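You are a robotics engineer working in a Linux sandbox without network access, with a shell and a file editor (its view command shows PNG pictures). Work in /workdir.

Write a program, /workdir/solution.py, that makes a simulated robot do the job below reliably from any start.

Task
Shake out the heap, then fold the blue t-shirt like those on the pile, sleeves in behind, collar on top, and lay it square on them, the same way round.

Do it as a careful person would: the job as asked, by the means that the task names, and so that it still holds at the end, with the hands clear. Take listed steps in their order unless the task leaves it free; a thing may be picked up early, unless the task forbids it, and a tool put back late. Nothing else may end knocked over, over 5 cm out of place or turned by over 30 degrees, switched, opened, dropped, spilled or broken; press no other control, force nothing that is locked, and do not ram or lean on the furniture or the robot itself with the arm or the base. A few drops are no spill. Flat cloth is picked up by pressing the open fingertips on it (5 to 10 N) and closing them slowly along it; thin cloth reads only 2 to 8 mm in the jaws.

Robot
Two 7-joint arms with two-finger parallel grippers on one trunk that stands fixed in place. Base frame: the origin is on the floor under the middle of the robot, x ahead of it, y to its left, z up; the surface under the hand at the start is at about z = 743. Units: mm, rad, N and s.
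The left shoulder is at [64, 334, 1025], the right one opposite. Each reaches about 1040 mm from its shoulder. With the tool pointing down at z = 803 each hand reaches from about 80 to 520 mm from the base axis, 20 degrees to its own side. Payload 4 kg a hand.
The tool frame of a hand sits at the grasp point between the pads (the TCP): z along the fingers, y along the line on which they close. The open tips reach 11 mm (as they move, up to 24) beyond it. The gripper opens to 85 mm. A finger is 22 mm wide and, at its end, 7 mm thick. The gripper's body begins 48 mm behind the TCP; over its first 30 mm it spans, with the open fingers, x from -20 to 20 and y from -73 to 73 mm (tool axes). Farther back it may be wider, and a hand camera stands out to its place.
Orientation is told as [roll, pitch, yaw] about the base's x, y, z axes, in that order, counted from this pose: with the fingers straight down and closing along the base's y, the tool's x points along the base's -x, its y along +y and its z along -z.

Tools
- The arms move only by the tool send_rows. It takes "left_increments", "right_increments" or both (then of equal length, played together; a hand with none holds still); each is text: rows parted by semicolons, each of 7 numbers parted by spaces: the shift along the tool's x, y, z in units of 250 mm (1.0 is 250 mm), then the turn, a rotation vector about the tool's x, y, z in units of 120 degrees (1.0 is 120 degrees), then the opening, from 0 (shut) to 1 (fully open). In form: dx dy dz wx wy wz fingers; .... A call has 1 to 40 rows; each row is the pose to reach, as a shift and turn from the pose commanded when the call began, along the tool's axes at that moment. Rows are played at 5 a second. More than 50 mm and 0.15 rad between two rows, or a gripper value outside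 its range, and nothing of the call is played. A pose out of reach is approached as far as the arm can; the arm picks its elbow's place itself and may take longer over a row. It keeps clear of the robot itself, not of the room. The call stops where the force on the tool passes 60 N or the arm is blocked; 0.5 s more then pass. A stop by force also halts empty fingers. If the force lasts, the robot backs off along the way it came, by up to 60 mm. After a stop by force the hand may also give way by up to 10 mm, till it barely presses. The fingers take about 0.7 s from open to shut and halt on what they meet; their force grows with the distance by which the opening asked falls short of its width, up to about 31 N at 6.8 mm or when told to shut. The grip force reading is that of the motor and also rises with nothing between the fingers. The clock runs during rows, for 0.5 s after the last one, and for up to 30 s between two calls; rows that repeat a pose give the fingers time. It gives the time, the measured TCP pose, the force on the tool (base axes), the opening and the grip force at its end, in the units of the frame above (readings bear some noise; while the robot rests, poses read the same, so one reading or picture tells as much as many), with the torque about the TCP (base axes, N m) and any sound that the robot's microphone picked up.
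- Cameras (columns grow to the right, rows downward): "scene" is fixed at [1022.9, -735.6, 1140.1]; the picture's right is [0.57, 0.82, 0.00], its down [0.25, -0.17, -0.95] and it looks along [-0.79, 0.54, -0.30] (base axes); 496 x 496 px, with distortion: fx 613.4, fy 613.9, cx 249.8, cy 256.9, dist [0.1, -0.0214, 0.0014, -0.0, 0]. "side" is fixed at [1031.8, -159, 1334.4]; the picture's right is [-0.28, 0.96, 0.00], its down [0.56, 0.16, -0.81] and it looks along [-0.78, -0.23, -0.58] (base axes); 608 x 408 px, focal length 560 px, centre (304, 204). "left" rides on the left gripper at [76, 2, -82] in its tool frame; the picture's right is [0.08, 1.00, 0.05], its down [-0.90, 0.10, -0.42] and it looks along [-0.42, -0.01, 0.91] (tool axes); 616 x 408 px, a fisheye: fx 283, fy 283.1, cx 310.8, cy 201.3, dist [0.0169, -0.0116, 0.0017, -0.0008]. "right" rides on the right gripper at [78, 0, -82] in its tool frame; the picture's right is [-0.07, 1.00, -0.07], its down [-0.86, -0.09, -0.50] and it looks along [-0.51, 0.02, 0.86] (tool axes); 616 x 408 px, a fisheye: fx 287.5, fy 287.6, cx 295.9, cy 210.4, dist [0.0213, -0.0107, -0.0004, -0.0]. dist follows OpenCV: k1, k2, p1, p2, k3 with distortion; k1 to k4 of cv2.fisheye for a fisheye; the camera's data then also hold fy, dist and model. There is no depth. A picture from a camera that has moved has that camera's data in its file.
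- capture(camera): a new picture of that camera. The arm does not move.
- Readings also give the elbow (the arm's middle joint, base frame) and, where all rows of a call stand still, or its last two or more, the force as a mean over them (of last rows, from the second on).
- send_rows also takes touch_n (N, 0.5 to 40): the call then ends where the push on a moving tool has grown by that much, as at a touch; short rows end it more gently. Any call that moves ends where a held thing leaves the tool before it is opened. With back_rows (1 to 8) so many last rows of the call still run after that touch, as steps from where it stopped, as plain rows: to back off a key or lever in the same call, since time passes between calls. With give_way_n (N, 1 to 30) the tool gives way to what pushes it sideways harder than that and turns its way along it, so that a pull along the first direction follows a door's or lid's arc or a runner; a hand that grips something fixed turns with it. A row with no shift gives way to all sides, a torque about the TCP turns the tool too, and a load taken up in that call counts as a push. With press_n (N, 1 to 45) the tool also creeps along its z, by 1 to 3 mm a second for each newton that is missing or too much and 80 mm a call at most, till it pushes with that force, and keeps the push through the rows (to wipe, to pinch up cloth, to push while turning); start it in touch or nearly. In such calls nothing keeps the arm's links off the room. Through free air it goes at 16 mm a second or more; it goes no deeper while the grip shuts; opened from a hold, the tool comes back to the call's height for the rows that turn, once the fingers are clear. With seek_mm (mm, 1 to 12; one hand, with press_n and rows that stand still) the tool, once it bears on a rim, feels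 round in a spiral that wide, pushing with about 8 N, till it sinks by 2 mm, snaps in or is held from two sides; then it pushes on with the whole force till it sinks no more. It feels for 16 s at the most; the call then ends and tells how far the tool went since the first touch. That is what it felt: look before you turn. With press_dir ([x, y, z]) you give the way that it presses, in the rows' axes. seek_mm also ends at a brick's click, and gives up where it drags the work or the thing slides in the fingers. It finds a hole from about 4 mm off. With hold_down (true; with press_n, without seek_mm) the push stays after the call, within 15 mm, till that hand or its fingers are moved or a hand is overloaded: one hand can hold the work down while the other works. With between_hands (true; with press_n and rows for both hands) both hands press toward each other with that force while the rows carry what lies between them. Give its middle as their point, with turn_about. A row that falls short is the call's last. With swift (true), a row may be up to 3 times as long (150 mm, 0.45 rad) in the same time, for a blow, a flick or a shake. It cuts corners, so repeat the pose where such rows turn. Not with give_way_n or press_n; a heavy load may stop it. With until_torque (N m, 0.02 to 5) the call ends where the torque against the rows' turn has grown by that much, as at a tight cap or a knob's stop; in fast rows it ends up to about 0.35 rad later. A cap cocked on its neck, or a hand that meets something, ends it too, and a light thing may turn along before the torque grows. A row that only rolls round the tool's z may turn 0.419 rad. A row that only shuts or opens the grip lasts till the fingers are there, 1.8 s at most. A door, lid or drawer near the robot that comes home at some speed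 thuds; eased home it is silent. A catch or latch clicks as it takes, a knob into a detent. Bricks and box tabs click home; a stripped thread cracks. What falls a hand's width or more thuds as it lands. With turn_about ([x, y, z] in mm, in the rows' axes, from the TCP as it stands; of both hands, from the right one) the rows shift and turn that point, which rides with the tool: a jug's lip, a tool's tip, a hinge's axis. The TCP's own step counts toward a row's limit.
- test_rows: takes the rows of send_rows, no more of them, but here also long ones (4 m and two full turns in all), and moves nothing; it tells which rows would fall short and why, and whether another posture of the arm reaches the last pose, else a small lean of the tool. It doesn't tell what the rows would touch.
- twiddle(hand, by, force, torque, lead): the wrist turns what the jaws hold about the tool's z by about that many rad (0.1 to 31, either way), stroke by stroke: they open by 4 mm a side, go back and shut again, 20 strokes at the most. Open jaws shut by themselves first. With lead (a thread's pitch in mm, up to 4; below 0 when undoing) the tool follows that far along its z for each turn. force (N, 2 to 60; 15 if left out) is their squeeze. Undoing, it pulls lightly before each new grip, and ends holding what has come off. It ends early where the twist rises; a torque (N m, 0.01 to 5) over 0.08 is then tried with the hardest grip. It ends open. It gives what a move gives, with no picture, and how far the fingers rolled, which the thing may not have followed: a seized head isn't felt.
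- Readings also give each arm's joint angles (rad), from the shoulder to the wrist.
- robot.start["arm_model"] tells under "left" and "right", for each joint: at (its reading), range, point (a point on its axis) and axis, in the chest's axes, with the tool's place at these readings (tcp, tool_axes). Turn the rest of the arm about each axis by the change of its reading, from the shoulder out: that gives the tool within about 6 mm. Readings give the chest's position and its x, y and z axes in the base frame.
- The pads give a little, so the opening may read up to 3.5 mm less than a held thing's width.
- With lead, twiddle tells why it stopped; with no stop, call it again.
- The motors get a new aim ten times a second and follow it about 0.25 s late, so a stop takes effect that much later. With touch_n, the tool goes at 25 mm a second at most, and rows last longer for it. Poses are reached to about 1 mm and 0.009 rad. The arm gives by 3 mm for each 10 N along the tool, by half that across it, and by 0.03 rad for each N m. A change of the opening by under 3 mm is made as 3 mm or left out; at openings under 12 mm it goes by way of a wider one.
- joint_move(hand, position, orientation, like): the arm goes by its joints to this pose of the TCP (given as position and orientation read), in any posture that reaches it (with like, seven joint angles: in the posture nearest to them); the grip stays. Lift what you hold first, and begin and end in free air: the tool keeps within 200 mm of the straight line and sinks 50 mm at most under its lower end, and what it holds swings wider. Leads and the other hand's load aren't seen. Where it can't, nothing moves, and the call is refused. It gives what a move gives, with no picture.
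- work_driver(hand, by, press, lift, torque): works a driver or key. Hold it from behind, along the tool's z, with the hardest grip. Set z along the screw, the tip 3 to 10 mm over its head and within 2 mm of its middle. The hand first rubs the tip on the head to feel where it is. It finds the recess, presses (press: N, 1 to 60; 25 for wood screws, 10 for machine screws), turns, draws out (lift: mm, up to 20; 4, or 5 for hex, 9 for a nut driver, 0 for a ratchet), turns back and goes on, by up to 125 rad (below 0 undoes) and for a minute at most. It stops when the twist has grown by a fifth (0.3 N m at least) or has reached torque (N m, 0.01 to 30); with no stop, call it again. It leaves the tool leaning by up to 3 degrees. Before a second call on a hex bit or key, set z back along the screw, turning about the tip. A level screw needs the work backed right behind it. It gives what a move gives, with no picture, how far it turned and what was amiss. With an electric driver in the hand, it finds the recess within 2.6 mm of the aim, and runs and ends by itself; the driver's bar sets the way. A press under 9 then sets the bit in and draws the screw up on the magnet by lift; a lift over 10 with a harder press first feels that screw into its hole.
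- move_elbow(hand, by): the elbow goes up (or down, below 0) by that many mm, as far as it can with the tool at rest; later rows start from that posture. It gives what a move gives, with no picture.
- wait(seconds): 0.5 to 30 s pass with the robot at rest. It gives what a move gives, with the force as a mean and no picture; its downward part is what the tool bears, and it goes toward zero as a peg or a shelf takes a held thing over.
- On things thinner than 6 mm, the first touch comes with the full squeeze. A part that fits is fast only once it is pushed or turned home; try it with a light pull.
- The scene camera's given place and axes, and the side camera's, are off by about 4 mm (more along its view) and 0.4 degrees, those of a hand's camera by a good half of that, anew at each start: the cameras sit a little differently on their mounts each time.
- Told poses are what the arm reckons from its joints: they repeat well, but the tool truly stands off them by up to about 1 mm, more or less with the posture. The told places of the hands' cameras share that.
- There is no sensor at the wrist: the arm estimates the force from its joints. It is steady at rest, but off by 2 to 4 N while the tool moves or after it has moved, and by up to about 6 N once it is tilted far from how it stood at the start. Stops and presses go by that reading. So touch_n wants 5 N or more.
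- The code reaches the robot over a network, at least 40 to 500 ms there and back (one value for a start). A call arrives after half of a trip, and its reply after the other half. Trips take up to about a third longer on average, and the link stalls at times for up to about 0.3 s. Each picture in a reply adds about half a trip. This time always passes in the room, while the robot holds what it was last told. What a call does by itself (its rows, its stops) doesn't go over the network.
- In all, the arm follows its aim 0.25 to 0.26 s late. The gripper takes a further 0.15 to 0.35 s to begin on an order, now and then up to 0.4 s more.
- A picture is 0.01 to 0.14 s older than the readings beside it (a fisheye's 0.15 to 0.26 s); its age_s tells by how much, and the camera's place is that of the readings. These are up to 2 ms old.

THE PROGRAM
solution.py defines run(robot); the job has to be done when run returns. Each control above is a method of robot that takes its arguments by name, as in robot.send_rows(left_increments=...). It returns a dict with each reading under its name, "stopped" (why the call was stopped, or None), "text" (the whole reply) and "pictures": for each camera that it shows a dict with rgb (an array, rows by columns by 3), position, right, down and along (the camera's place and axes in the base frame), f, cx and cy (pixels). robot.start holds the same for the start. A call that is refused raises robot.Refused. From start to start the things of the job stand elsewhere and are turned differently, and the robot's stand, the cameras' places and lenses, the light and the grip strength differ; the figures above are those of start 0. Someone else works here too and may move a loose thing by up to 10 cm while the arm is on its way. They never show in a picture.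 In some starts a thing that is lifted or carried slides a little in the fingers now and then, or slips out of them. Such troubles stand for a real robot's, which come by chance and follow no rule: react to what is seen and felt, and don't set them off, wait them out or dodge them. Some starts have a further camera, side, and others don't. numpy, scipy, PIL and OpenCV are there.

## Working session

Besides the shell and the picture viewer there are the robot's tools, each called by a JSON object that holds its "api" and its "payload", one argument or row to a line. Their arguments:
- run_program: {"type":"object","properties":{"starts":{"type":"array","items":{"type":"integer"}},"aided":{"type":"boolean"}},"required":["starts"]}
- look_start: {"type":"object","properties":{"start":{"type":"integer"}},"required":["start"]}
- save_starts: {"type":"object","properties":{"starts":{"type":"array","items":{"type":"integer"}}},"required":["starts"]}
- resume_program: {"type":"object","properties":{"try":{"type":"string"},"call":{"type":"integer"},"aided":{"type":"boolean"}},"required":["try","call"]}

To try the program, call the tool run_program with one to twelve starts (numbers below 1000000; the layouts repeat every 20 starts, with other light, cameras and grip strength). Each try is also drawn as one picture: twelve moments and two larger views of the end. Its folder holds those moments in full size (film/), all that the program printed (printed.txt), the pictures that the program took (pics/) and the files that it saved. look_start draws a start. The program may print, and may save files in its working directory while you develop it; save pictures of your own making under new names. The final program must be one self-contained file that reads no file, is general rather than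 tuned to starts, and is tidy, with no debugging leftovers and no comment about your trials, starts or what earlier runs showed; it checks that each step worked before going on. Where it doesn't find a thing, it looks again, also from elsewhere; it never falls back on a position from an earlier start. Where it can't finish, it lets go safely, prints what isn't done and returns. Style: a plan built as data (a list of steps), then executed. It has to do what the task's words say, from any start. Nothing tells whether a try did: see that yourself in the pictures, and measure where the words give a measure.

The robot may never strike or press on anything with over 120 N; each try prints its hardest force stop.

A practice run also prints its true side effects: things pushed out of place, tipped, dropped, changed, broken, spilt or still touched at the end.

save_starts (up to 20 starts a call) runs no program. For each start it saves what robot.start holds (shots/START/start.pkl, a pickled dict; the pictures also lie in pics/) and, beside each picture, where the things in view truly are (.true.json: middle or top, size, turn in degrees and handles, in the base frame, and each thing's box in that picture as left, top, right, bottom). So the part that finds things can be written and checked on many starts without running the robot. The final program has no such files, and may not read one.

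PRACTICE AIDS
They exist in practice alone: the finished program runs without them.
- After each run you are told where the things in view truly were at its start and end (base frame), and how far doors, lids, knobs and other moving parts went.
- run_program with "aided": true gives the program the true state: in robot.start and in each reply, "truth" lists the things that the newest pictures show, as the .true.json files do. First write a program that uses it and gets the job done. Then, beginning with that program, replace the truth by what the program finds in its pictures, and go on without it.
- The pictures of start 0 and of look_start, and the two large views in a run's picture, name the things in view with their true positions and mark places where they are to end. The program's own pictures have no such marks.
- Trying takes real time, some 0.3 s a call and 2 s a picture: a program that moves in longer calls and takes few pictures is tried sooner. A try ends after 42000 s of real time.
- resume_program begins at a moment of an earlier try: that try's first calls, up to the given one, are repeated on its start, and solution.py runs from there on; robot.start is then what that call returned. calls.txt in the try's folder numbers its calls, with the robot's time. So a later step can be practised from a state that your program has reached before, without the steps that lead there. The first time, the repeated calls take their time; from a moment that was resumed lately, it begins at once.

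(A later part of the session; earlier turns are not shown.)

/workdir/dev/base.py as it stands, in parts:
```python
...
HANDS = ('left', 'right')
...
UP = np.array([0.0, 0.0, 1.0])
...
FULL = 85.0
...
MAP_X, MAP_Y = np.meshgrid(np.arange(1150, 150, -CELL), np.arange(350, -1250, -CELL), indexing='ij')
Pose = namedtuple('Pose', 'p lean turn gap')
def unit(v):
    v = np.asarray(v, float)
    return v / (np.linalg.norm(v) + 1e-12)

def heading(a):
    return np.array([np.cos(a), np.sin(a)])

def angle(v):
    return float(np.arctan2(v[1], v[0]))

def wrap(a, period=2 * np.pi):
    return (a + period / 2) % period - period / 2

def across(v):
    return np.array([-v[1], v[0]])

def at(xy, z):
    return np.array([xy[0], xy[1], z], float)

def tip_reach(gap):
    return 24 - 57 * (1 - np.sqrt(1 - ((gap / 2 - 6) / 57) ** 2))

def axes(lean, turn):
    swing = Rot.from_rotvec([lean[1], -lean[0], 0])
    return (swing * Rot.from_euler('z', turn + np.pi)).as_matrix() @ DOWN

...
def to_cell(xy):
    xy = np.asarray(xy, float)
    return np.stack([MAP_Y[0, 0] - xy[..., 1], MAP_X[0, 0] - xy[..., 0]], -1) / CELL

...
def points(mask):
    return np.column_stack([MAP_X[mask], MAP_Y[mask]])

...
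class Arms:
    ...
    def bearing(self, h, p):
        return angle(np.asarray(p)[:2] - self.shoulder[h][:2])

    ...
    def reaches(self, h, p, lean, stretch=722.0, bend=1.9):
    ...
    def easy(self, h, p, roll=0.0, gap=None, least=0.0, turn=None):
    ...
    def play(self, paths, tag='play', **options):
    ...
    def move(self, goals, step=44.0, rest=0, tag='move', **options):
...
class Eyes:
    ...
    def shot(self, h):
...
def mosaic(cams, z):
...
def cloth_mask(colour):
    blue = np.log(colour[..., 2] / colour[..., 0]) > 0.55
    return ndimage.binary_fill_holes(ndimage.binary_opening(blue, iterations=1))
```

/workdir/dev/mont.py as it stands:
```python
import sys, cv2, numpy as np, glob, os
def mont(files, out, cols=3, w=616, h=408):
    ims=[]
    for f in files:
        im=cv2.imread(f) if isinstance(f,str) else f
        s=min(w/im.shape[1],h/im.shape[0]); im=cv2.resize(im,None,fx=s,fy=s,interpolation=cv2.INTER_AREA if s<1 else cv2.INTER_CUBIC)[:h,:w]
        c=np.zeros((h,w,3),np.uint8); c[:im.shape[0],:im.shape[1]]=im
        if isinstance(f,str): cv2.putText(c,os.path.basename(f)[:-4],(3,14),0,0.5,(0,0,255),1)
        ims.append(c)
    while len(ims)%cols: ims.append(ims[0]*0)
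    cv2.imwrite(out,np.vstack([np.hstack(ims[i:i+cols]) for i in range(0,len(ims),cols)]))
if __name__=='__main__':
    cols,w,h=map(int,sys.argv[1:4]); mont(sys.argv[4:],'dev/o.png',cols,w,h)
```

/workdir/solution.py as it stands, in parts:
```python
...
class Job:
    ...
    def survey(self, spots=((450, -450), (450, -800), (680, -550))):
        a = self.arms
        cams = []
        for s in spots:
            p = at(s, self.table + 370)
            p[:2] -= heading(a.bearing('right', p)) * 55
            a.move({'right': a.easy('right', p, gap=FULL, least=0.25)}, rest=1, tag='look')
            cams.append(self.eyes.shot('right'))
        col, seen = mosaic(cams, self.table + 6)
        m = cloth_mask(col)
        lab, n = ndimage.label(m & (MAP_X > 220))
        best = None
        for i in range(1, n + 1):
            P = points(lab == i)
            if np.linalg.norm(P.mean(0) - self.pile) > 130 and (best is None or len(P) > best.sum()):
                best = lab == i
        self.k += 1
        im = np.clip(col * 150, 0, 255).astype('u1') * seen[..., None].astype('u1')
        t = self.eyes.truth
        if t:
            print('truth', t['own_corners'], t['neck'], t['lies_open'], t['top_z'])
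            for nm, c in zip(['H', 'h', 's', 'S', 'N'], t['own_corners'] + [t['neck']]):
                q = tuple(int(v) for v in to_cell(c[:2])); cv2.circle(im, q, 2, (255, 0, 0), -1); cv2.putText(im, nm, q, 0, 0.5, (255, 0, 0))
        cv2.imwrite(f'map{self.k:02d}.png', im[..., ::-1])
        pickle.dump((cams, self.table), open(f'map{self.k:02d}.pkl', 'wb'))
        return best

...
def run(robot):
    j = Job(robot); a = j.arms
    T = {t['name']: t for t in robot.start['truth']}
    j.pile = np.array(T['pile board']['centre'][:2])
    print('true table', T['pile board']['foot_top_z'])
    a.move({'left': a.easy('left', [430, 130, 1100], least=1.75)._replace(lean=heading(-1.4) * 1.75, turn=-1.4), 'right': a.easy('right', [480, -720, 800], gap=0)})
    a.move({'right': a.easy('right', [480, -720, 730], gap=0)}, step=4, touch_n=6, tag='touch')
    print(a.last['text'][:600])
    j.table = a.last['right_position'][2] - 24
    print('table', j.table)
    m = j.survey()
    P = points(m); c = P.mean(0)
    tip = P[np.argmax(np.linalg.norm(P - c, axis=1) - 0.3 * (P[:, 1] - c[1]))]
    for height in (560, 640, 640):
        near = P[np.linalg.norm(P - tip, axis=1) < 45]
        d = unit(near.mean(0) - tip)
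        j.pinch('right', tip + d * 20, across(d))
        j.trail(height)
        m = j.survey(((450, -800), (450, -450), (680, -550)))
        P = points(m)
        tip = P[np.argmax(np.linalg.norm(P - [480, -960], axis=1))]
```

{"api": "run_program", "payload": {
  "starts": [0,1,2],
  "aided": true
}}

```text
start 0: the program ran to its end; ended at 122 s after 53 calls; force stops 0; side effects: none; picture: runs/005_start0/film.png
truly, at the start (base frame, mm): blue t-shirt middle [583.0, -373.0, 770.0], its own corners (two of the hem, then the upper outer ends) [[632.0, -416.0, 744.0], [644.0, -325.0, 744.0], [629.0, -288.0, 744.0], [587.0, -466.0, 744.0]], the middle of its top edge [503.0, -310.0, 744.0], 20% lying open; folded blue t-shirt middle [521.0, -49.0, 782.0], turned -111.0 degrees; folded blue t-shirt middle [527.0, -47.0, 761.0], turned -113.0 degrees; pile board middle [525.0, -48.0, 747.0], turned -112.0 degrees
truly, at the end (base frame, mm): blue t-shirt middle [501.0, -770.0, 757.0], its own corners (two of the hem, then the upper outer ends) [[599.0, -704.0, 772.0], [373.0, -562.0, 755.0], [537.0, -598.0, 744.0], [457.0, -967.0, 765.0]], the middle of its top edge [483.0, -808.0, 744.0], 41% lying open; folded blue t-shirt middle [521.0, -49.0, 782.0], turned -111.0 degrees; folded blue t-shirt middle [527.0, -47.0, 761.0], turned -113.0 degrees; pile board middle [525.0, -48.0, 747.0], turned -112.0 degrees
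 7.1] w6.8 
lift     t=67.1 real=392 l:[430, 130, 1100] F[-2.4, -4.1, -1.7] w85.2 r:[524, -432, 1379] F[0.4, 0.2, -0.3] w4.0 
shake    t=70.8 real=425 l:[430, 130, 1100] F[-2.6, -3.2, -0.5] w85.2 r:[520, -430, 1381] F[-1.1, 1.3, -0.6] w4.0 
hang [[515.0, -376.0, 1092.0], [523.0, -418.0, 1341.0], [527.0, -432.0, 1355.0], [589.0, -490.0, 954.0]] [468.0, -448.0, 1168.0]
lay      t=75.8 real=469 l:[430, 130, 1100] F[-0.6, -2.3, -3.0] w85.2 r:[481, -961, 812] F[-0.3, 0.4, -0.7] w4.0 
drop     t=77.3 real=481 l:[430, 130, 1100] F[-1.9, -2.4, -2.1] w85.2 r:[480, -959, 911] F[-0.6, 0.4, -1.0] w60.4 
look     t=79.8 real=484 l:[430, 130, 1100] F[-1.7, -2.2, -2.2] w85.2 r:[416, -758, 1112] F[-0.9, -0.8, 0.7] w85.2 
look     t=82.5 real=487 l:[430, 130, 1100] F[-2.1, -2.6, -1.5] w85.2 r:[398, -433, 1113] F[-1.3, -0.2, -0.9] w85.2 
look     t=84.8 real=489 l:[430, 130, 1100] F[0.1, -2.1, 0.5] w85.2 r:[630, -532, 1110] F[-1.3, -0.4, -0.5] w85.2 
truth [[558.0, -713.0, 763.0], [473.0, -953.0, 784.0], [473.0, -992.0, 797.0], [555.0, -606.0, 751.0]] [402.0, -801.0, 750.0] 0.45 808.0
over     t=88.6 real=491 l:[430, 130, 1100] F[-1.1, -3.4, -0.7] w85.2 r:[561, -622, 833] F[-0.5, -0.2, 0.0] w50.0 
down     t=89.8 real=495 l:[430, 130, 1100] F[-0.8, -3.3, -0.4] w85.2 r:[560, -621, 770] F[-0.7, 0.6, -0.9] w50.0 
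pinch    t=98.3 real=563 l:[430, 130, 1100] F[-0.9, -3.4, -0.6] w85.2 r:[560, -621, 768] F[-3.0, 1.8, 6.9] w5.2 
lift     t=102.8 real=603 l:[430, 130, 1100] F[-2.2, -2.9, -1.9] w85.2 r:[520, -432, 1379] F[1.1, 0.1, 1.8] w3.6 
shake    t=106.5 real=630 l:[430, 130, 1100] F[0.0, -3.1, -1.3] w85.2 r:[519, -430, 1381] F[0.4, 0.5, -0.6] w3.6 
hang [[662.0, -455.0, 1100.0], [507.0, -377.0, 927.0], [586.0, -500.0, 950.0], [527.0, -429.0, 1353.0]] [483.0, -473.0, 1176.0]
lay      t=111.6 real=664 l:[430, 130, 1100] F[-0.4, -3.4, -2.7] w85.2 r:[482, -959, 811] F[-2.3, -0.4, 0.7] w3.6 
drop     t=113.6 real=674 l:[430, 130, 1100] F[-1.4, -3.5, -1.3] w85.2 r:[480, -961, 912] F[0.0, 1.1, 0.2] w60.0 
look     t=116.2 real=678 l:[430, 130, 1100] F[-0.9, -2.4, -2.0] w85.2 r:[415, -757, 1111] F[-0.5, 0.4, -0.3] w85.2 
look     t=119.0 real=680 l:[430, 130, 1100] F[-1.2, -2.4, -1.7] w85.2 r:[397, -434, 1111] F[-1.0, -0.2, 0.7] w85.2 
look     t=121.4 real=682 l:[430, 130, 1100] F[-0.8, -2.8, -2.1] w85.2 r:[628, -533, 1111] F[-0.7, 1.0, -0.3] w85.2 
truth [[599.0, -704.0, 772.0], [373.0, -562.0, 755.0], [537.0, -598.0, 744.0], [457.0, -967.0, 765.0]] [483.0, -808.0, 744.0] 0.41 805.0

start 1: the program ran to its end; ended at 106 s after 53 calls; force stops 0; side effects: none; picture: runs/005_start1/film.png
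truly, at the start (base frame, mm): blue t-shirt middle [537.0, -413.0, 763.0], its own corners (two of the hem, then the upper outer ends) [[504.0, -471.0, 737.0], [596.0, -463.0, 737.0], [629.0, -439.0, 736.0], [446.0, -437.0, 736.0]], the middle of its top edge [580.0, -321.0, 737.0], 20% lying open; folded blue t-shirt middle [578.0, -69.0, 774.0], turned -60.0 degrees; folded blue t-shirt middle [583.0, -68.0, 753.0], turned -62.0 degrees; pile board middle [580.0, -65.0, 739.0], turned -61.0 degrees
truly, at the end (base frame, mm): blue t-shirt middle [538.0, -749.0, 747.0], its own corners (two of the hem, then the upper outer ends) [[443.0, -1007.0, 741.0], [474.0, -751.0, 769.0], [613.0, -564.0, 736.0], [544.0, -679.0, 751.0]], the middle of its top edge [545.0, -591.0, 745.0], 38% lying open; folded blue t-shirt middle [578.0, -69.0, 774.0], turned -60.0 degrees; folded blue t-shirt middle [583.0, -68.0, 753.0], turned -62.0 degrees; pile board middle [580.0, -65.0, 739.0], turned -61.0 degrees
l:[431, 130, 1100] F[1.3, -4.0, 5.4] w85.3 r:[523, -432, 1372] F[0.9, -0.5, -2.1] w3.5 
shake    t=63.6 real=369 l:[430, 130, 1100] F[2.0, -4.1, 4.7] w85.3 r:[520, -431, 1374] F[-1.0, -0.4, -2.0] w3.5 
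hang [[572.0, -407.0, 881.0], [615.0, -428.0, 1048.0], [524.0, -432.0, 1359.0], [534.0, -487.0, 931.0]] [618.0, -456.0, 1171.0]
lay      t=68.3 real=423 l:[430, 130, 1100] F[1.1, -3.9, 5.2] w85.3 r:[481, -959, 805] F[-1.2, 0.3, -0.5] w3.5 
drop     t=69.7 real=433 l:[431, 130, 1100] F[1.1, -4.0, 4.9] w85.3 r:[481, -959, 904] F[0.7, 0.0, -0.3] w60.0 
look     t=72.0 real=440 l:[430, 130, 1100] F[1.2, -3.7, 5.4] w85.3 r:[416, -758, 1107] F[-1.1, 0.3, -0.8] w84.7 
look     t=74.5 real=442 l:[430, 130, 1100] F[0.8, -3.6, 5.6] w85.3 r:[398, -434, 1107] F[-0.3, 0.9, 0.7] w84.7 
look     t=76.6 real=444 l:[431, 130, 1100] F[1.1, -3.8, 5.1] w85.3 r:[630, -532, 1105] F[-0.7, 2.4, -0.9] w84.7 
truth [[589.0, -517.0, 747.0], [604.0, -680.0, 749.0], [543.0, -1006.0, 748.0], [535.0, -595.0, 739.0]] [545.0, -841.0, 737.0] 0.37 777.0
over     t=79.7 real=447 l:[430, 130, 1100] F[0.7, -3.7, 5.4] w85.3 r:[587, -538, 826] F[-1.1, -1.5, 0.9] w50.5 
down     t=80.9 real=450 l:[430, 130, 1100] F[0.7, -3.9, 5.2] w85.3 r:[589, -540, 764] F[-0.3, 0.7, 0.6] w50.5 
pinch    t=84.7 real=477 l:[430, 130, 1100] F[0.7, -3.9, 5.3] w85.3 r:[591, -540, 761] F[1.3, 1.6, 7.4] w3.5 
lift     t=88.6 real=510 l:[431, 130, 1100] F[0.9, -4.0, 5.2] w85.3 r:[528, -432, 1370] F[0.9, 0.5, -0.2] w3.5 
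   off by right 9 [-0.429, 0.047, -0.236, 0.97, 0.021, 1.445, -0.009]
shake    t=92.3 real=535 l:[430, 130, 1100] F[0.2, -3.8, 4.5] w85.3 r:[527, -432, 1371] F[-0.6, -0.5, -0.8] w3.5 
hang [[521.0, -423.0, 1346.0], [530.0, -419.0, 1114.0], [615.0, -485.0, 896.0], [566.0, -426.0, 1053.0]] [558.0, -425.0, 954.0]
lay      t=96.8 real=572 l:[430, 130, 1100] F[0.2, -3.7, 4.8] w85.3 r:[481, -959, 803] F[-1.6, 1.2, 1.0] w3.2 
drop     t=98.6 real=584 l:[430, 130, 1100] F[0.4, -4.0, 5.4] w85.3 r:[480, -959, 906] F[0.3, 0.1, -1.3] w60.0 
look     t=100.9 real=587 l:[430, 130, 1100] F[0.8, -3.9, 5.4] w85.3 r:[416, -758, 1105] F[-0.7, -0.4, -1.3] w85.3 
look     t=103.4 real=589 l:[430, 130, 1100] F[0.8, -3.9, 5.5] w85.3 r:[397, -435, 1106] F[-0.1, 0.4, -1.7] w85.3 
look     t=105.6 real=591 l:[431, 130, 1100] F[0.8, -3.3, 6.0] w85.3 r:[629, -531, 1104] F[-0.1, -0.2, -0.7] w85.3 
truth [[443.0, -1007.0, 741.0], [474.0, -751.0, 769.0], [613.0, -564.0, 736.0], [544.0, -679.0, 751.0]] [545.0, -591.0, 745.0] 0.38 773.0

start 2: the program ran to its end; ended at 110 s after 53 calls; force stops 0; side effects: none; picture: runs/005_start2/film.png
truly, at the start (base frame, mm): blue t-shirt middle [566.0, -388.0, 761.0], its own corners (two of the hem, then the upper outer ends) [[555.0, -453.0, 735.0], [638.0, -415.0, 735.0], [662.0, -382.0, 734.0], [489.0, -441.0, 734.0]], the middle of its top edge [577.0, -287.0, 735.0], 20% lying open; folded blue t-shirt middle [555.0, -16.0, 773.0], turned -78.0 degrees; folded blue t-shirt middle [564.0, -6.0, 751.0], turned -80.0 degrees; pile board middle [558.0, -12.0, 737.0], turned -79.0 degrees
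truly, at the end (base frame, mm): blue t-shirt middle [542.0, -835.0, 746.0], its own corners (two of the hem, then the upper outer ends) [[457.0, -669.0, 735.0], [718.0, -641.0, 757.0], [553.0, -746.0, 764.0], [474.0, -893.0, 755.0]], the middle of its top edge [498.0, -985.0, 758.0], 44% lying open; folded blue t-shirt middle [555.0, -16.0, 773.0], turned -78.0 degrees; folded blue t-shirt middle [564.0, -6.0, 751.0], turned -80.0 degrees; pile board middle [558.0, -12.0, 737.0], turned -79.0 degrees
] F[0.9, 0.0, 2.4] w85.2 r:[579, -589, 760] F[-0.7, -0.4, 7.1] w4.4 
lift     t=61.5 real=351 l:[430, 130, 1100] F[0.9, -0.4, 1.7] w85.2 r:[521, -433, 1370] F[0.9, 1.5, -2.1] w4.0 
shake    t=65.0 real=383 l:[430, 130, 1100] F[1.0, 1.0, 3.6] w85.2 r:[519, -430, 1374] F[0.1, 1.4, -0.3] w4.0 
hang [[508.0, -421.0, 1089.0], [547.0, -436.0, 1363.0], [507.0, -423.0, 1030.0], [473.0, -496.0, 894.0]] [549.0, -324.0, 960.0]
lay      t=70.3 real=425 l:[430, 130, 1100] F[1.1, 1.2, 3.4] w85.2 r:[480, -962, 805] F[0.6, 1.6, -0.7] w4.0 
drop     t=73.0 real=438 l:[430, 130, 1100] F[1.1, 0.8, 3.7] w85.2 r:[480, -959, 902] F[0.4, 0.4, -1.3] w60.0 
look     t=75.3 real=440 l:[430, 130, 1100] F[1.4, 0.7, 3.8] w85.2 r:[415, -758, 1104] F[-0.9, -0.3, 0.8] w84.8 
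look     t=77.9 real=442 l:[430, 130, 1100] F[1.3, 0.6, 3.1] w85.2 r:[398, -433, 1103] F[0.0, 1.1, 0.7] w84.8 
look     t=80.1 real=443 l:[430, 130, 1100] F[1.3, 0.5, 2.3] w85.2 r:[628, -533, 1103] F[1.8, 0.5, -0.8] w84.8 
truth [[475.0, -738.0, 741.0], [491.0, -986.0, 735.0], [529.0, -687.0, 734.0], [458.0, -610.0, 734.0]] [537.0, -565.0, 735.0] 0.4 785.0
over     t=83.4 real=446 l:[430, 130, 1100] F[0.4, 0.8, 2.7] w85.2 r:[530, -557, 825] F[0.5, 0.4, 0.4] w50.4 
down     t=84.7 real=450 l:[430, 130, 1100] F[0.4, 0.8, 2.7] w85.2 r:[532, -556, 762] F[1.4, -0.4, 1.8] w50.4 
pinch    t=88.5 real=482 l:[430, 130, 1100] F[0.3, 0.8, 2.9] w85.2 r:[533, -556, 762] F[0.7, 1.4, 7.6] w5.6 
lift     t=92.5 real=517 l:[430, 130, 1100] F[0.4, 1.0, 2.8] w85.2 r:[519, -428, 1369] F[0.2, 2.0, -1.0] w4.8 
shake    t=96.0 real=542 l:[430, 130, 1100] F[-0.4, -0.3, 1.6] w85.2 r:[520, -430, 1373] F[-1.9, 2.0, -0.5] w4.8 
hang [[485.0, -447.0, 1035.0], [619.0, -405.0, 947.0], [550.0, -387.0, 1110.0], [522.0, -407.0, 1265.0]] [548.0, -436.0, 1360.0]
lay      t=100.6 real=580 l:[430, 130, 1100] F[0.2, -0.2, 1.6] w85.2 r:[482, -958, 801] F[0.2, 2.8, 0.0] w4.8 
drop     t=102.1 real=591 l:[430, 130, 1100] F[-0.4, -0.5, 1.7] w85.2 r:[479, -960, 903] F[-0.4, -0.2, 1.3] w60.4 
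look     t=104.4 real=596 l:[430, 130, 1100] F[0.0, -0.6, 1.6] w85.2 r:[416, -758, 1104] F[0.1, 0.2, 1.3] w85.2 
look     t=107.0 real=598 l:[430, 130, 1100] F[0.5, -0.1, 1.4] w85.2 r:[398, -434, 1102] F[-0.4, 1.9, -0.6] w85.2 
look     t=109.3 real=600 l:[430, 130, 1100] F[0.5, 0.0, 1.4] w85.2 r:[628, -532, 1103] F[0.4, 1.2, 0.4] w85.2 
truth [[457.0, -669.0, 735.0], [718.0, -641.0, 757.0], [553.0, -746.0, 764.0], [474.0, -893.0, 755.0]] [498.0, -985.0, 758.0] 0.44 794.0
```

```bash
cd /workdir && head -30 runs/005_start0/printed.txt | cut -c1-250 | grep -v '^left_\|^right_'; for s in 1 2; do grep 'table' runs/005_start$s/printed.txt; done; du -sh runs/005_start0; df -h . | tail -1; cat > dev/maps.py <<'E'
import sys, glob, cv2
sys.path.insert(0,'/workdir/dev')
from mont import mont
cols=int(sys.argv[1]); sc=float(sys.argv[2])
ims=[]
for f in sys.argv[3:]:
    im=cv2.imread(f)[100:460,250:730].copy()
    im=cv2.resize(im,None,fx=sc,fy=sc,interpolation=cv2.INTER_AREA if sc<1 else cv2.INTER_CUBIC)
    cv2.putText(im,f.replace('runs/','').replace('.png',''),(3,12),0,0.4,(0,0,200),1); ims.append(im)
mont(ims,'/workdir/dev/o.png',cols,ims[0].shape[1],ims[0].shape[0])
E
python3 dev/maps.py 4 0.9 runs/005_start*/map*.png
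```

```text
true table [743.0, 751.0]
out of reach left [ 430.  130. 1100.]
move     t=4.5 real=3 l:[430, 131, 1100] F[-0.9, -4.2, -1.8] w85.2 r:[481, -721, 800] F[0.0, -0.1, -1.0] w0.0 
touch    t=7.4 real=5 l:[430, 130, 1100] F[-0.2, -3.7, -1.6] w85.2 r:[479, -720, 766] F[-0.1, 0.7, 0.8] w0.0 stopped in row 11 (right hand): the force on the tool changed by as much as was asked; the commanded pose now lies on the row's li
   off by right 36 [-0.756, 0.92, -0.007, 1.36, 0.005, 0.866, 0.002]
clock: 7.4
table 741.8
look     t=10.5 real=7 l:[430, 130, 1100] F[-1.7, -3.1, -1.2] w85.2 r:[398, -433, 1112] F[-0.9, -0.7, -0.7] w85.2 
look     t=13.4 real=9 l:[430, 130, 1100] F[-1.1, -2.5, -2.0] w85.2 r:[415, -759, 1112] F[-0.7, 0.7, 0.4] w85.2 
look     t=16.3 real=12 l:[430, 130, 1100] F[-1.5, -2.7, -0.7] w85.2 r:[629, -532, 1111] F[-0.4, 0.4, -0.8] w85.2 
truth [[632.0, -416.0, 744.0], [644.0, -325.0, 744.0], [629.0, -288.0, 744.0], [587.0, -466.0, 744.0]] [503.0, -310.0, 744.0] 0.2 816.0
over     t=18.9 real=14 l:[430, 130, 1100] F[-1.3, -2.2, -2.3] w85.2 r:[616, -466, 834] F[-1.4, 1.0, -0.2] w50.0 
down     t=20.2 real=19 l:[430, 130, 1100] F[-1.2, -2.1, -2.3] w85.2 r:[617, -466, 770] F[-1.7, -0.4, 0.0] w50.0 
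pinch    t=24.7 real=75 l:[430, 130, 1100] F[-1.3, -2.1, -2.3] w85.2 r:[618, -469, 769] F[-0.3, 0.2, 5.7] w3.2 
true table [735.0, 743.0]
table 735.3
true table [733.0, 741.0]
table 733.2
20M	runs/005_start0
/dev/vda        252G  1.5G   80G   2% /
```

View /workdir/dev/o.png

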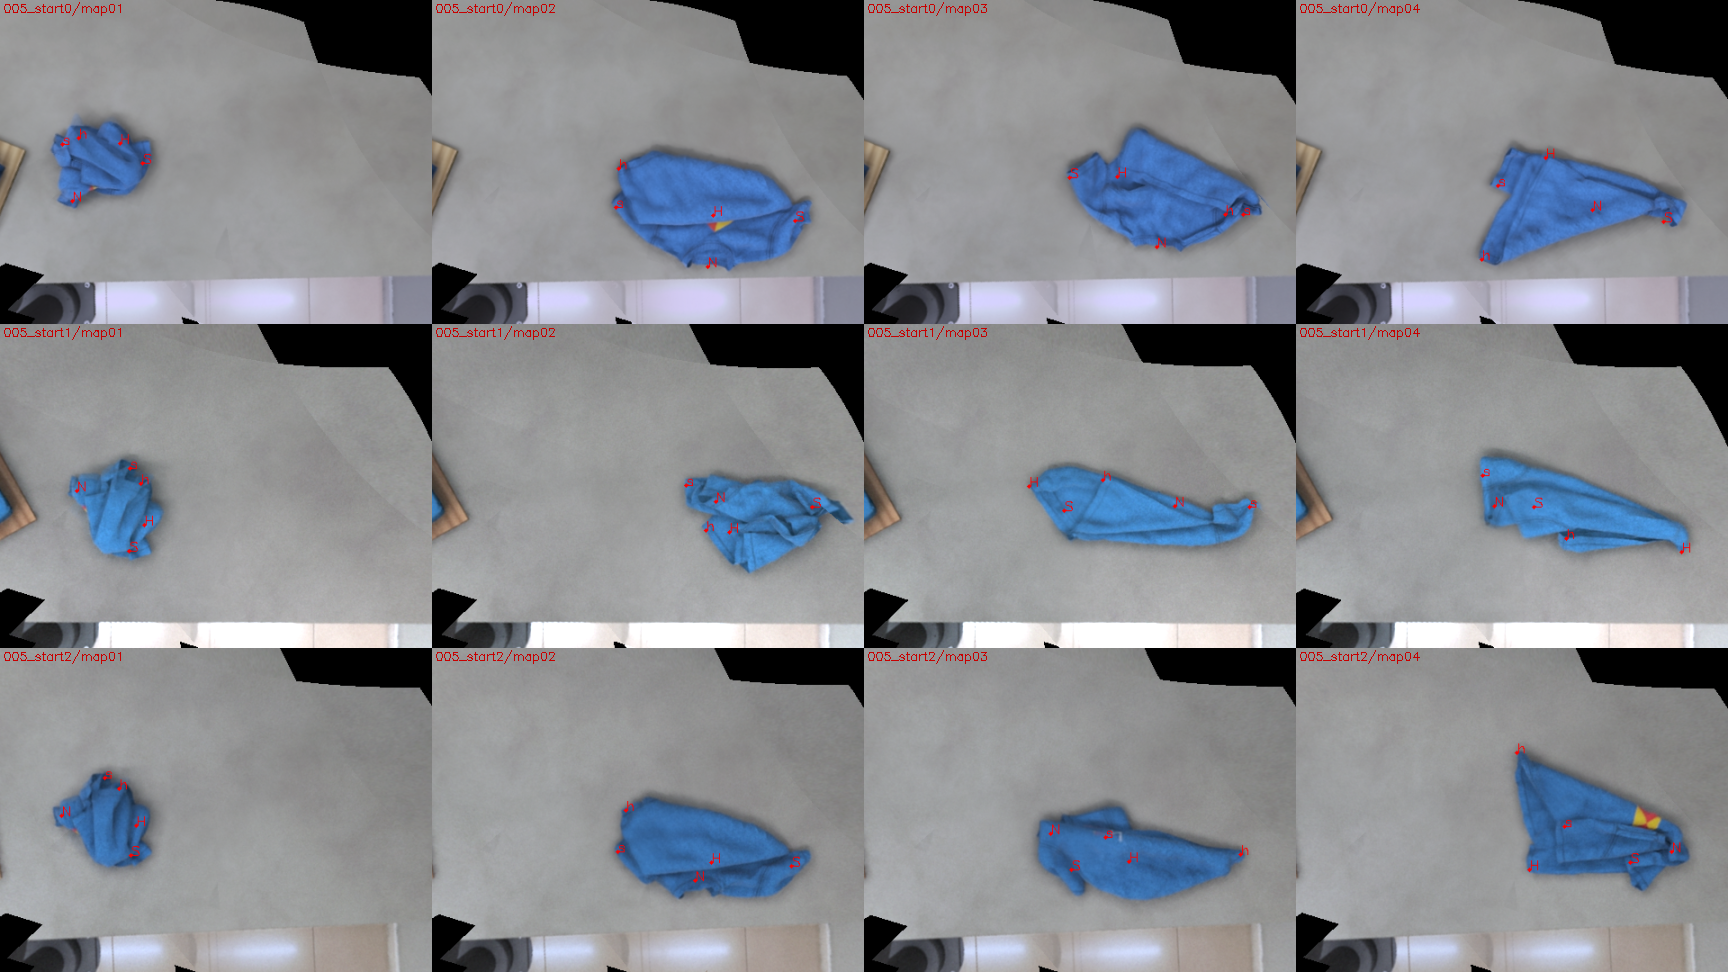

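```bash
cd /workdir && cat > dev/job.py <<'E'
class Job:
    def __init__(self, robot):
        self.arms = Arms(robot); self.eyes = Eyes(self.arms); self.robot = robot
        self.table = 743.0
        self.k = 0

    def park(self):
        return self.arms.easy('left', [430, 60, self.table + 330], gap=FULL, least=0.3)

    def survey(self, spots=((450, -750), (450, -430), (700, -520))):
        a = self.arms
        cams = []
        for s in spots:
            p = at(s, self.table + 340)
            p[:2] -= heading(a.bearing('right', p)) * 55
            a.move({'right': a.easy('right', p, gap=FULL, least=0.25), 'left': self.park()}, rest=1, tag='look')
            cams.append(self.eyes.shot('right'))
        col, seen = mosaic(cams, self.table + 6)
        m = cloth_mask(col)
        lab, n = ndimage.label(m & (MAP_X > 220))
        best = None
        for i in range(1, n + 1):
            P = points(lab == i)
            if np.linalg.norm(P.mean(0) - self.pile) > 130 and (best is None or len(P) > best.sum()):
                best = lab == i
        self.k += 1
        im = np.clip(col * 150, 0, 255).astype('u1') * seen[..., None].astype('u1')
        t = self.eyes.truth
        if t:
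            print('truth', self.k, t['own_corners'], t['neck'], t['lies_open'], t['top_z'], 'area', best.sum() * 4)
            for nm, c in zip(['H', 'h', 's', 'S', 'N'], t['own_corners'] + [t['neck']]):
                q = tuple(int(v) for v in to_cell(c[:2])); cv2.circle(im, q, 2, (255, 0, 0), -1); cv2.putText(im, nm, q, 0, 0.5, (255, 0, 0))
        cv2.imwrite(f'map{self.k:02d}.png', im[..., ::-1])
        pickle.dump((cams, self.table), open(f'map{self.k:02d}.pkl', 'wb'))
        self.col = col
        return best

    def clear_of_pile(self, q):
        R = axes(q.lean, q.turn)
        u = heading(self.pile_dir)
        for back, rx, ry in ((-15, 12, q.gap / 2 + 10), (20, 14, q.gap / 2 + 22), (50, 22, q.gap / 2 + 35), (85, 40, 66), (120, 46, 48), (160, 48, 48), (200, 48, 48)):
            t = np.arange(12) * np.pi / 6
            P = q.p - back * R[:, 2] + np.outer(np.cos(t) * rx, R[:, 0]) + np.outer(np.sin(t) * ry, R[:, 1])
            d = P[:, :2] - self.pile
            if np.any((abs(d @ u) < 130) & (abs(d @ across(u)) < 110) & (P[:, 2] < self.table + 56)) or np.any((abs(d @ u) < 143) & (abs(d @ across(u)) < 118) & (P[:, 2] < self.table + 12)):
                return False
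        return True

    def grasp_pose(self, h, xy, close, gap=50.0, slack=1.57, lift=0.0):
        a = self.arms
        b = a.bearing(h, xy)
        want = b + wrap(angle(close) + np.pi / 2 - b, np.pi)
        best = None
        for off in np.arange(-slack, slack + 0.01, slack / 8) if slack else [0]:
            turn = b + wrap(want + off - b, np.pi)
            for tilt in np.arange(0, 1.03, 0.03):
                lean = heading(turn) * tilt
                p = at(xy, self.table + lift + 11 * np.sin(tilt)) - axes(lean, turn)[:, 2] * tip_reach(gap)
                if a.reaches(h, p, lean):
                    q = Pose(p, lean, turn, gap)
                    cost = off ** 2 + tilt ** 2
                    if (best is None or cost < best[0]) and self.clear_of_pile(q):
                        best = cost, q
                    break
        return best and best[1]

    def pinch(self, poses, clear=70, n=4):
        a = self.arms
        a.move({h: [q._replace(p=q.p + UP * clear), q._replace(p=q.p + UP * 30), q._replace(p=q.p + UP * 9)] for h, q in poses.items()}, tag='down')
        a.play({h: [a.pose[h]] + [a.pose[h]._replace(gap=q.gap * (1 - (i + 1) / n)) for i in range(n)] for h, q in poses.items()}, tag='pinch', press_n=7)

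    def let_go(self, hands):
        a = self.arms
        a.move({h: [a.pose[h]._replace(gap=55), a.pose[h]._replace(gap=55, p=a.pose[h].p + UP * 110)] for h in hands}, tag='drop')

    def trail(self):
        a = self.arms
        h = 'right'
        q = a.pose[h]
        y0 = self.free - 70
        a.move({h: [q._replace(p=q.p + UP * 100), a.easy(h, [500, y0 - 40, self.table + 590], least=0.7)]}, tag='lift')
        q = a.pose[h]
        a.play({h: [q._replace(p=q.p + UP * d) for d in (-70, 0, -70, 0, -70)]}, swift=True, tag='shake')
        a.move({h: [a.easy(h, [500, y0, self.table + 490], least=0.7), a.easy(h, [500, y0 - 500, self.table + 60], least=0.2)]}, tag='lay')
        self.let_go([h])

    def spread(self, qs):
        a = self.arms
        self.pinch(qs)
        d = a.pose['left'].p[:2] - a.pose['right'].p[:2]
        width = np.linalg.norm(d)
        turns = {h: a.pose[h].turn + wrap(np.pi / 2 - angle(d)) for h in HANDS}
        def both(x, z, w):
            yl = self.free - 50
            return {h: a.easy(h, [x, y, self.table + z], turn=turns[h]) for h, y in zip(HANDS, (yl, yl - w))}
        top = both(560, 480, width - 15)
        a.move({h: [a.easy(h, a.pose[h].p + UP * 150, turn=a.pose[h].turn), top[h]] for h in HANDS}, tag='lift2')
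        a.move({'right': both(560, 480, 540)['right']}, step=8, touch_n=5, tag='stretch')
        width = a.pose['left'].p[1] - a.pose['right'].p[1] - 12
        print('width', width)
        a.play({h: [both(560, 480 + dz, width)[h] for dz in (-60, 0, -60, 0, -30)] for h in HANDS}, swift=True, tag='shake')
        self.eyes.shot('scene'); self.eyes.shot('right')
        way = [both(770, 420, width), both(600, 220, width), both(410, 45, width)]
        a.move({h: [w[h] for w in way] for h in HANDS}, tag='lay2')
        self.let_go(HANDS)

    def tip_pose(self, h, P, tip):
        near = P[np.linalg.norm(P - tip, axis=1) < 45]
        d = unit(near.mean(0) - tip)
        return self.grasp_pose(h, tip + d * 20, across(d))

    def begin(self):
        a = self.arms
        T = {t['name']: t for t in self.robot.start['truth']}
        self.set_pile(T['pile board']['centre'][:2], T['pile board']['yaw'])
        a.move({'left': self.park(), 'right': a.easy('right', [480, -720, 800], gap=0)})
        a.move({'right': a.easy('right', [480, -720, 730], gap=0)}, step=4, touch_n=6, tag='touch')
        self.table = a.last['right_position'][2] - 24
        print('table', self.table, T['pile board']['foot_top_z'])

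    def set_pile(self, c, yaw):
        self.pile = np.array(c, float)
        self.pile_dir = np.radians(yaw + 90)
        self.free = self.pile[1] - 140 * abs(np.sin(self.pile_dir)) - 115 * np.cos(self.pile_dir)
E
cat > dev/e3.py <<'E'
def run(robot):
    j = Job(robot); a = j.arms
    j.begin()
    m = j.survey()
    P = points(m); c = P.mean(0)
    tip = P[np.argmax(np.linalg.norm(P - c, axis=1))]
    j.pinch({'right': j.tip_pose('right', P, tip) or j.tip_pose('right', P, P[np.argmin(P[:, 1])])})
    j.trail()
    for k in range(3):
        P = points(j.survey())
        t = j.eyes.truth
        if t['lies_open'] > 0.93:
            return
        hull = cv2.convexHull(P.astype('f4'))[:, 0].astype(float)
        C = np.array(t['own_corners'])[:, :2]
        snap = [hull[np.argmin(np.linalg.norm(hull - c, axis=1))] for c in C]
        ok = [np.linalg.norm(s - c) < 25 for s, c in zip(snap, C)]
        pairs = [(snap[u], snap[v], (u, v)) for u, v in ((2, 3), (0, 1), (1, 2), (3, 0)) if ok[u] and ok[v] and np.linalg.norm(C[u] - C[v]) > 170 and k > 0]
        D = np.linalg.norm(hull[:, None] - hull, axis=-1)
        u, v = np.unravel_index(D.argmax(), D.shape)
        pairs.append((hull[u], hull[v], 'far'))
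        for p, q, name in pairs:
            if np.linalg.norm(p - [62, 332]) > np.linalg.norm(q - [62, 332]):
                p, q = q, p
            qs = {'left': j.tip_pose('left', P, p), 'right': j.tip_pose('right', P, q)}
            print('pair', name, p, q, [v is not None for v in qs.values()])
            if all(qs.values()):
                j.spread(qs)
                break
        else:
            j.pinch({'right': j.tip_pose('right', P, q)})
            j.trail()
    j.survey()
E
cat dev/base.py dev/job.py dev/e3.py > solution.py; python3 dev/fake.py | cut -c1-150 | sed -n 5,28p
```

```text
look     t=11.3 real=0 l:[430, 60, 1071] F[0.0, 0.0, 0.0] w85.0 r:[413, -710, 1081] F[0.0, 0.0, 0.0] w85.0 
look     t=13.6 real=0 l:[430, 60, 1071] F[0.0, 0.0, 0.0] w85.0 r:[397, -417, 1081] F[0.0, 0.0, 0.0] w85.0 
look     t=15.9 real=0 l:[430, 60, 1071] F[0.0, 0.0, 0.0] w85.0 r:[647, -504, 1081] F[0.0, 0.0, 0.0] w85.0 
truth 1 [[632.0, -416.0, 744.0], [644.0, -325.0, 744.0], [629.0, -288.0, 744.0], [587.0, -466.0, 744.0]] [503.0, -310.0, 744.0] 0.2 816.0 area 31224
down     t=18.6 real=0 l:[430, 60, 1071] F[0.0, 0.0, 0.0] w85.0 r:[685, -301, 771] F[0.0, 0.0, 0.0] w50.0 
pinch    t=20.3 real=0 l:[430, 60, 1071] F[0.0, 0.0, 0.0] w85.0 r:[685, -301, 771] F[0.0, 0.0, 0.0] w4 
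lift     t=24.0 real=0 l:[430, 60, 1071] F[0.0, 0.0, 0.0] w85.0 r:[500, -317, 1331] F[0.0, 0.0, 0.0] w4 
shake    t=25.7 real=0 l:[430, 60, 1071] F[0.0, 0.0, 0.0] w85.0 r:[500, -317, 1261] F[0.0, 0.0, 0.0] w4 
lay      t=29.8 real=0 l:[430, 60, 1071] F[0.0, 0.0, 0.0] w85.0 r:[500, -777, 801] F[0.0, 0.0, 0.0] w4 
drop     t=31.3 real=0 l:[430, 60, 1071] F[0.0, 0.0, 0.0] w85.0 r:[500, -777, 911] F[0.0, 0.0, 0.0] w55.0 
look     t=33.2 real=0 l:[430, 60, 1071] F[0.0, 0.0, 0.0] w85.0 r:[413, -710, 1081] F[0.0, 0.0, 0.0] w85.0 
look     t=35.5 real=0 l:[430, 60, 1071] F[0.0, 0.0, 0.0] w85.0 r:[397, -417, 1081] F[0.0, 0.0, 0.0] w85.0 
look     t=37.8 real=0 l:[430, 60, 1071] F[0.0, 0.0, 0.0] w85.0 r:[647, -504, 1081] F[0.0, 0.0, 0.0] w85.0 
truth 2 [[632.0, -416.0, 744.0], [644.0, -325.0, 744.0], [629.0, -288.0, 744.0], [587.0, -466.0, 744.0]] [503.0, -310.0, 744.0] 0.2 816.0 area 31224
pair far [ 498. -284.] [ 630. -484.] [True, True]
down     t=40.9 real=1 l:[509, -296, 772] F[0.0, 0.0, 0.0] w50.0 r:[615, -471, 771] F[0.0, 0.0, 0.0] w50.0 
pinch    t=42.6 real=1 l:[509, -296, 772] F[0.0, 0.0, 0.0] w4 r:[615, -471, 771] F[0.0, 0.0, 0.0] w4 
lift2    t=45.5 real=1 l:[560, -257, 1221] F[0.0, 0.0, 0.0] w4 r:[560, -446, 1221] F[0.0, 0.0, 0.0] w4 
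stretch  t=54.2 real=1 l:[560, -257, 1221] F[0.0, 0.0, 0.0] w4 r:[560, -765, 1221] F[0.0, 0.0, 0.0] w4 
stretch  t=55.7 real=1 l:[560, -257, 1221] F[0.0, 0.0, 0.0] w4 r:[560, -797, 1221] F[0.0, 0.0, 0.0] w4 
width 528.0
shake    t=57.4 real=1 l:[560, -257, 1191] F[0.0, 0.0, 0.0] w4 r:[560, -785, 1191] F[0.0, 0.0, 0.0] w4 
lay2     t=61.5 real=1 l:[410, -257, 786] F[0.0, 0.0, 0.0] w4 r:[410, -785, 786] F[0.0, 0.0, 0.0] w4 
drop     t=63.0 real=1 l:[410, -257, 896] F[0.0, 0.0, 0.0] w55.0 r:[410, -785, 896] F[0.0, 0.0, 0.0] w55.0 
```

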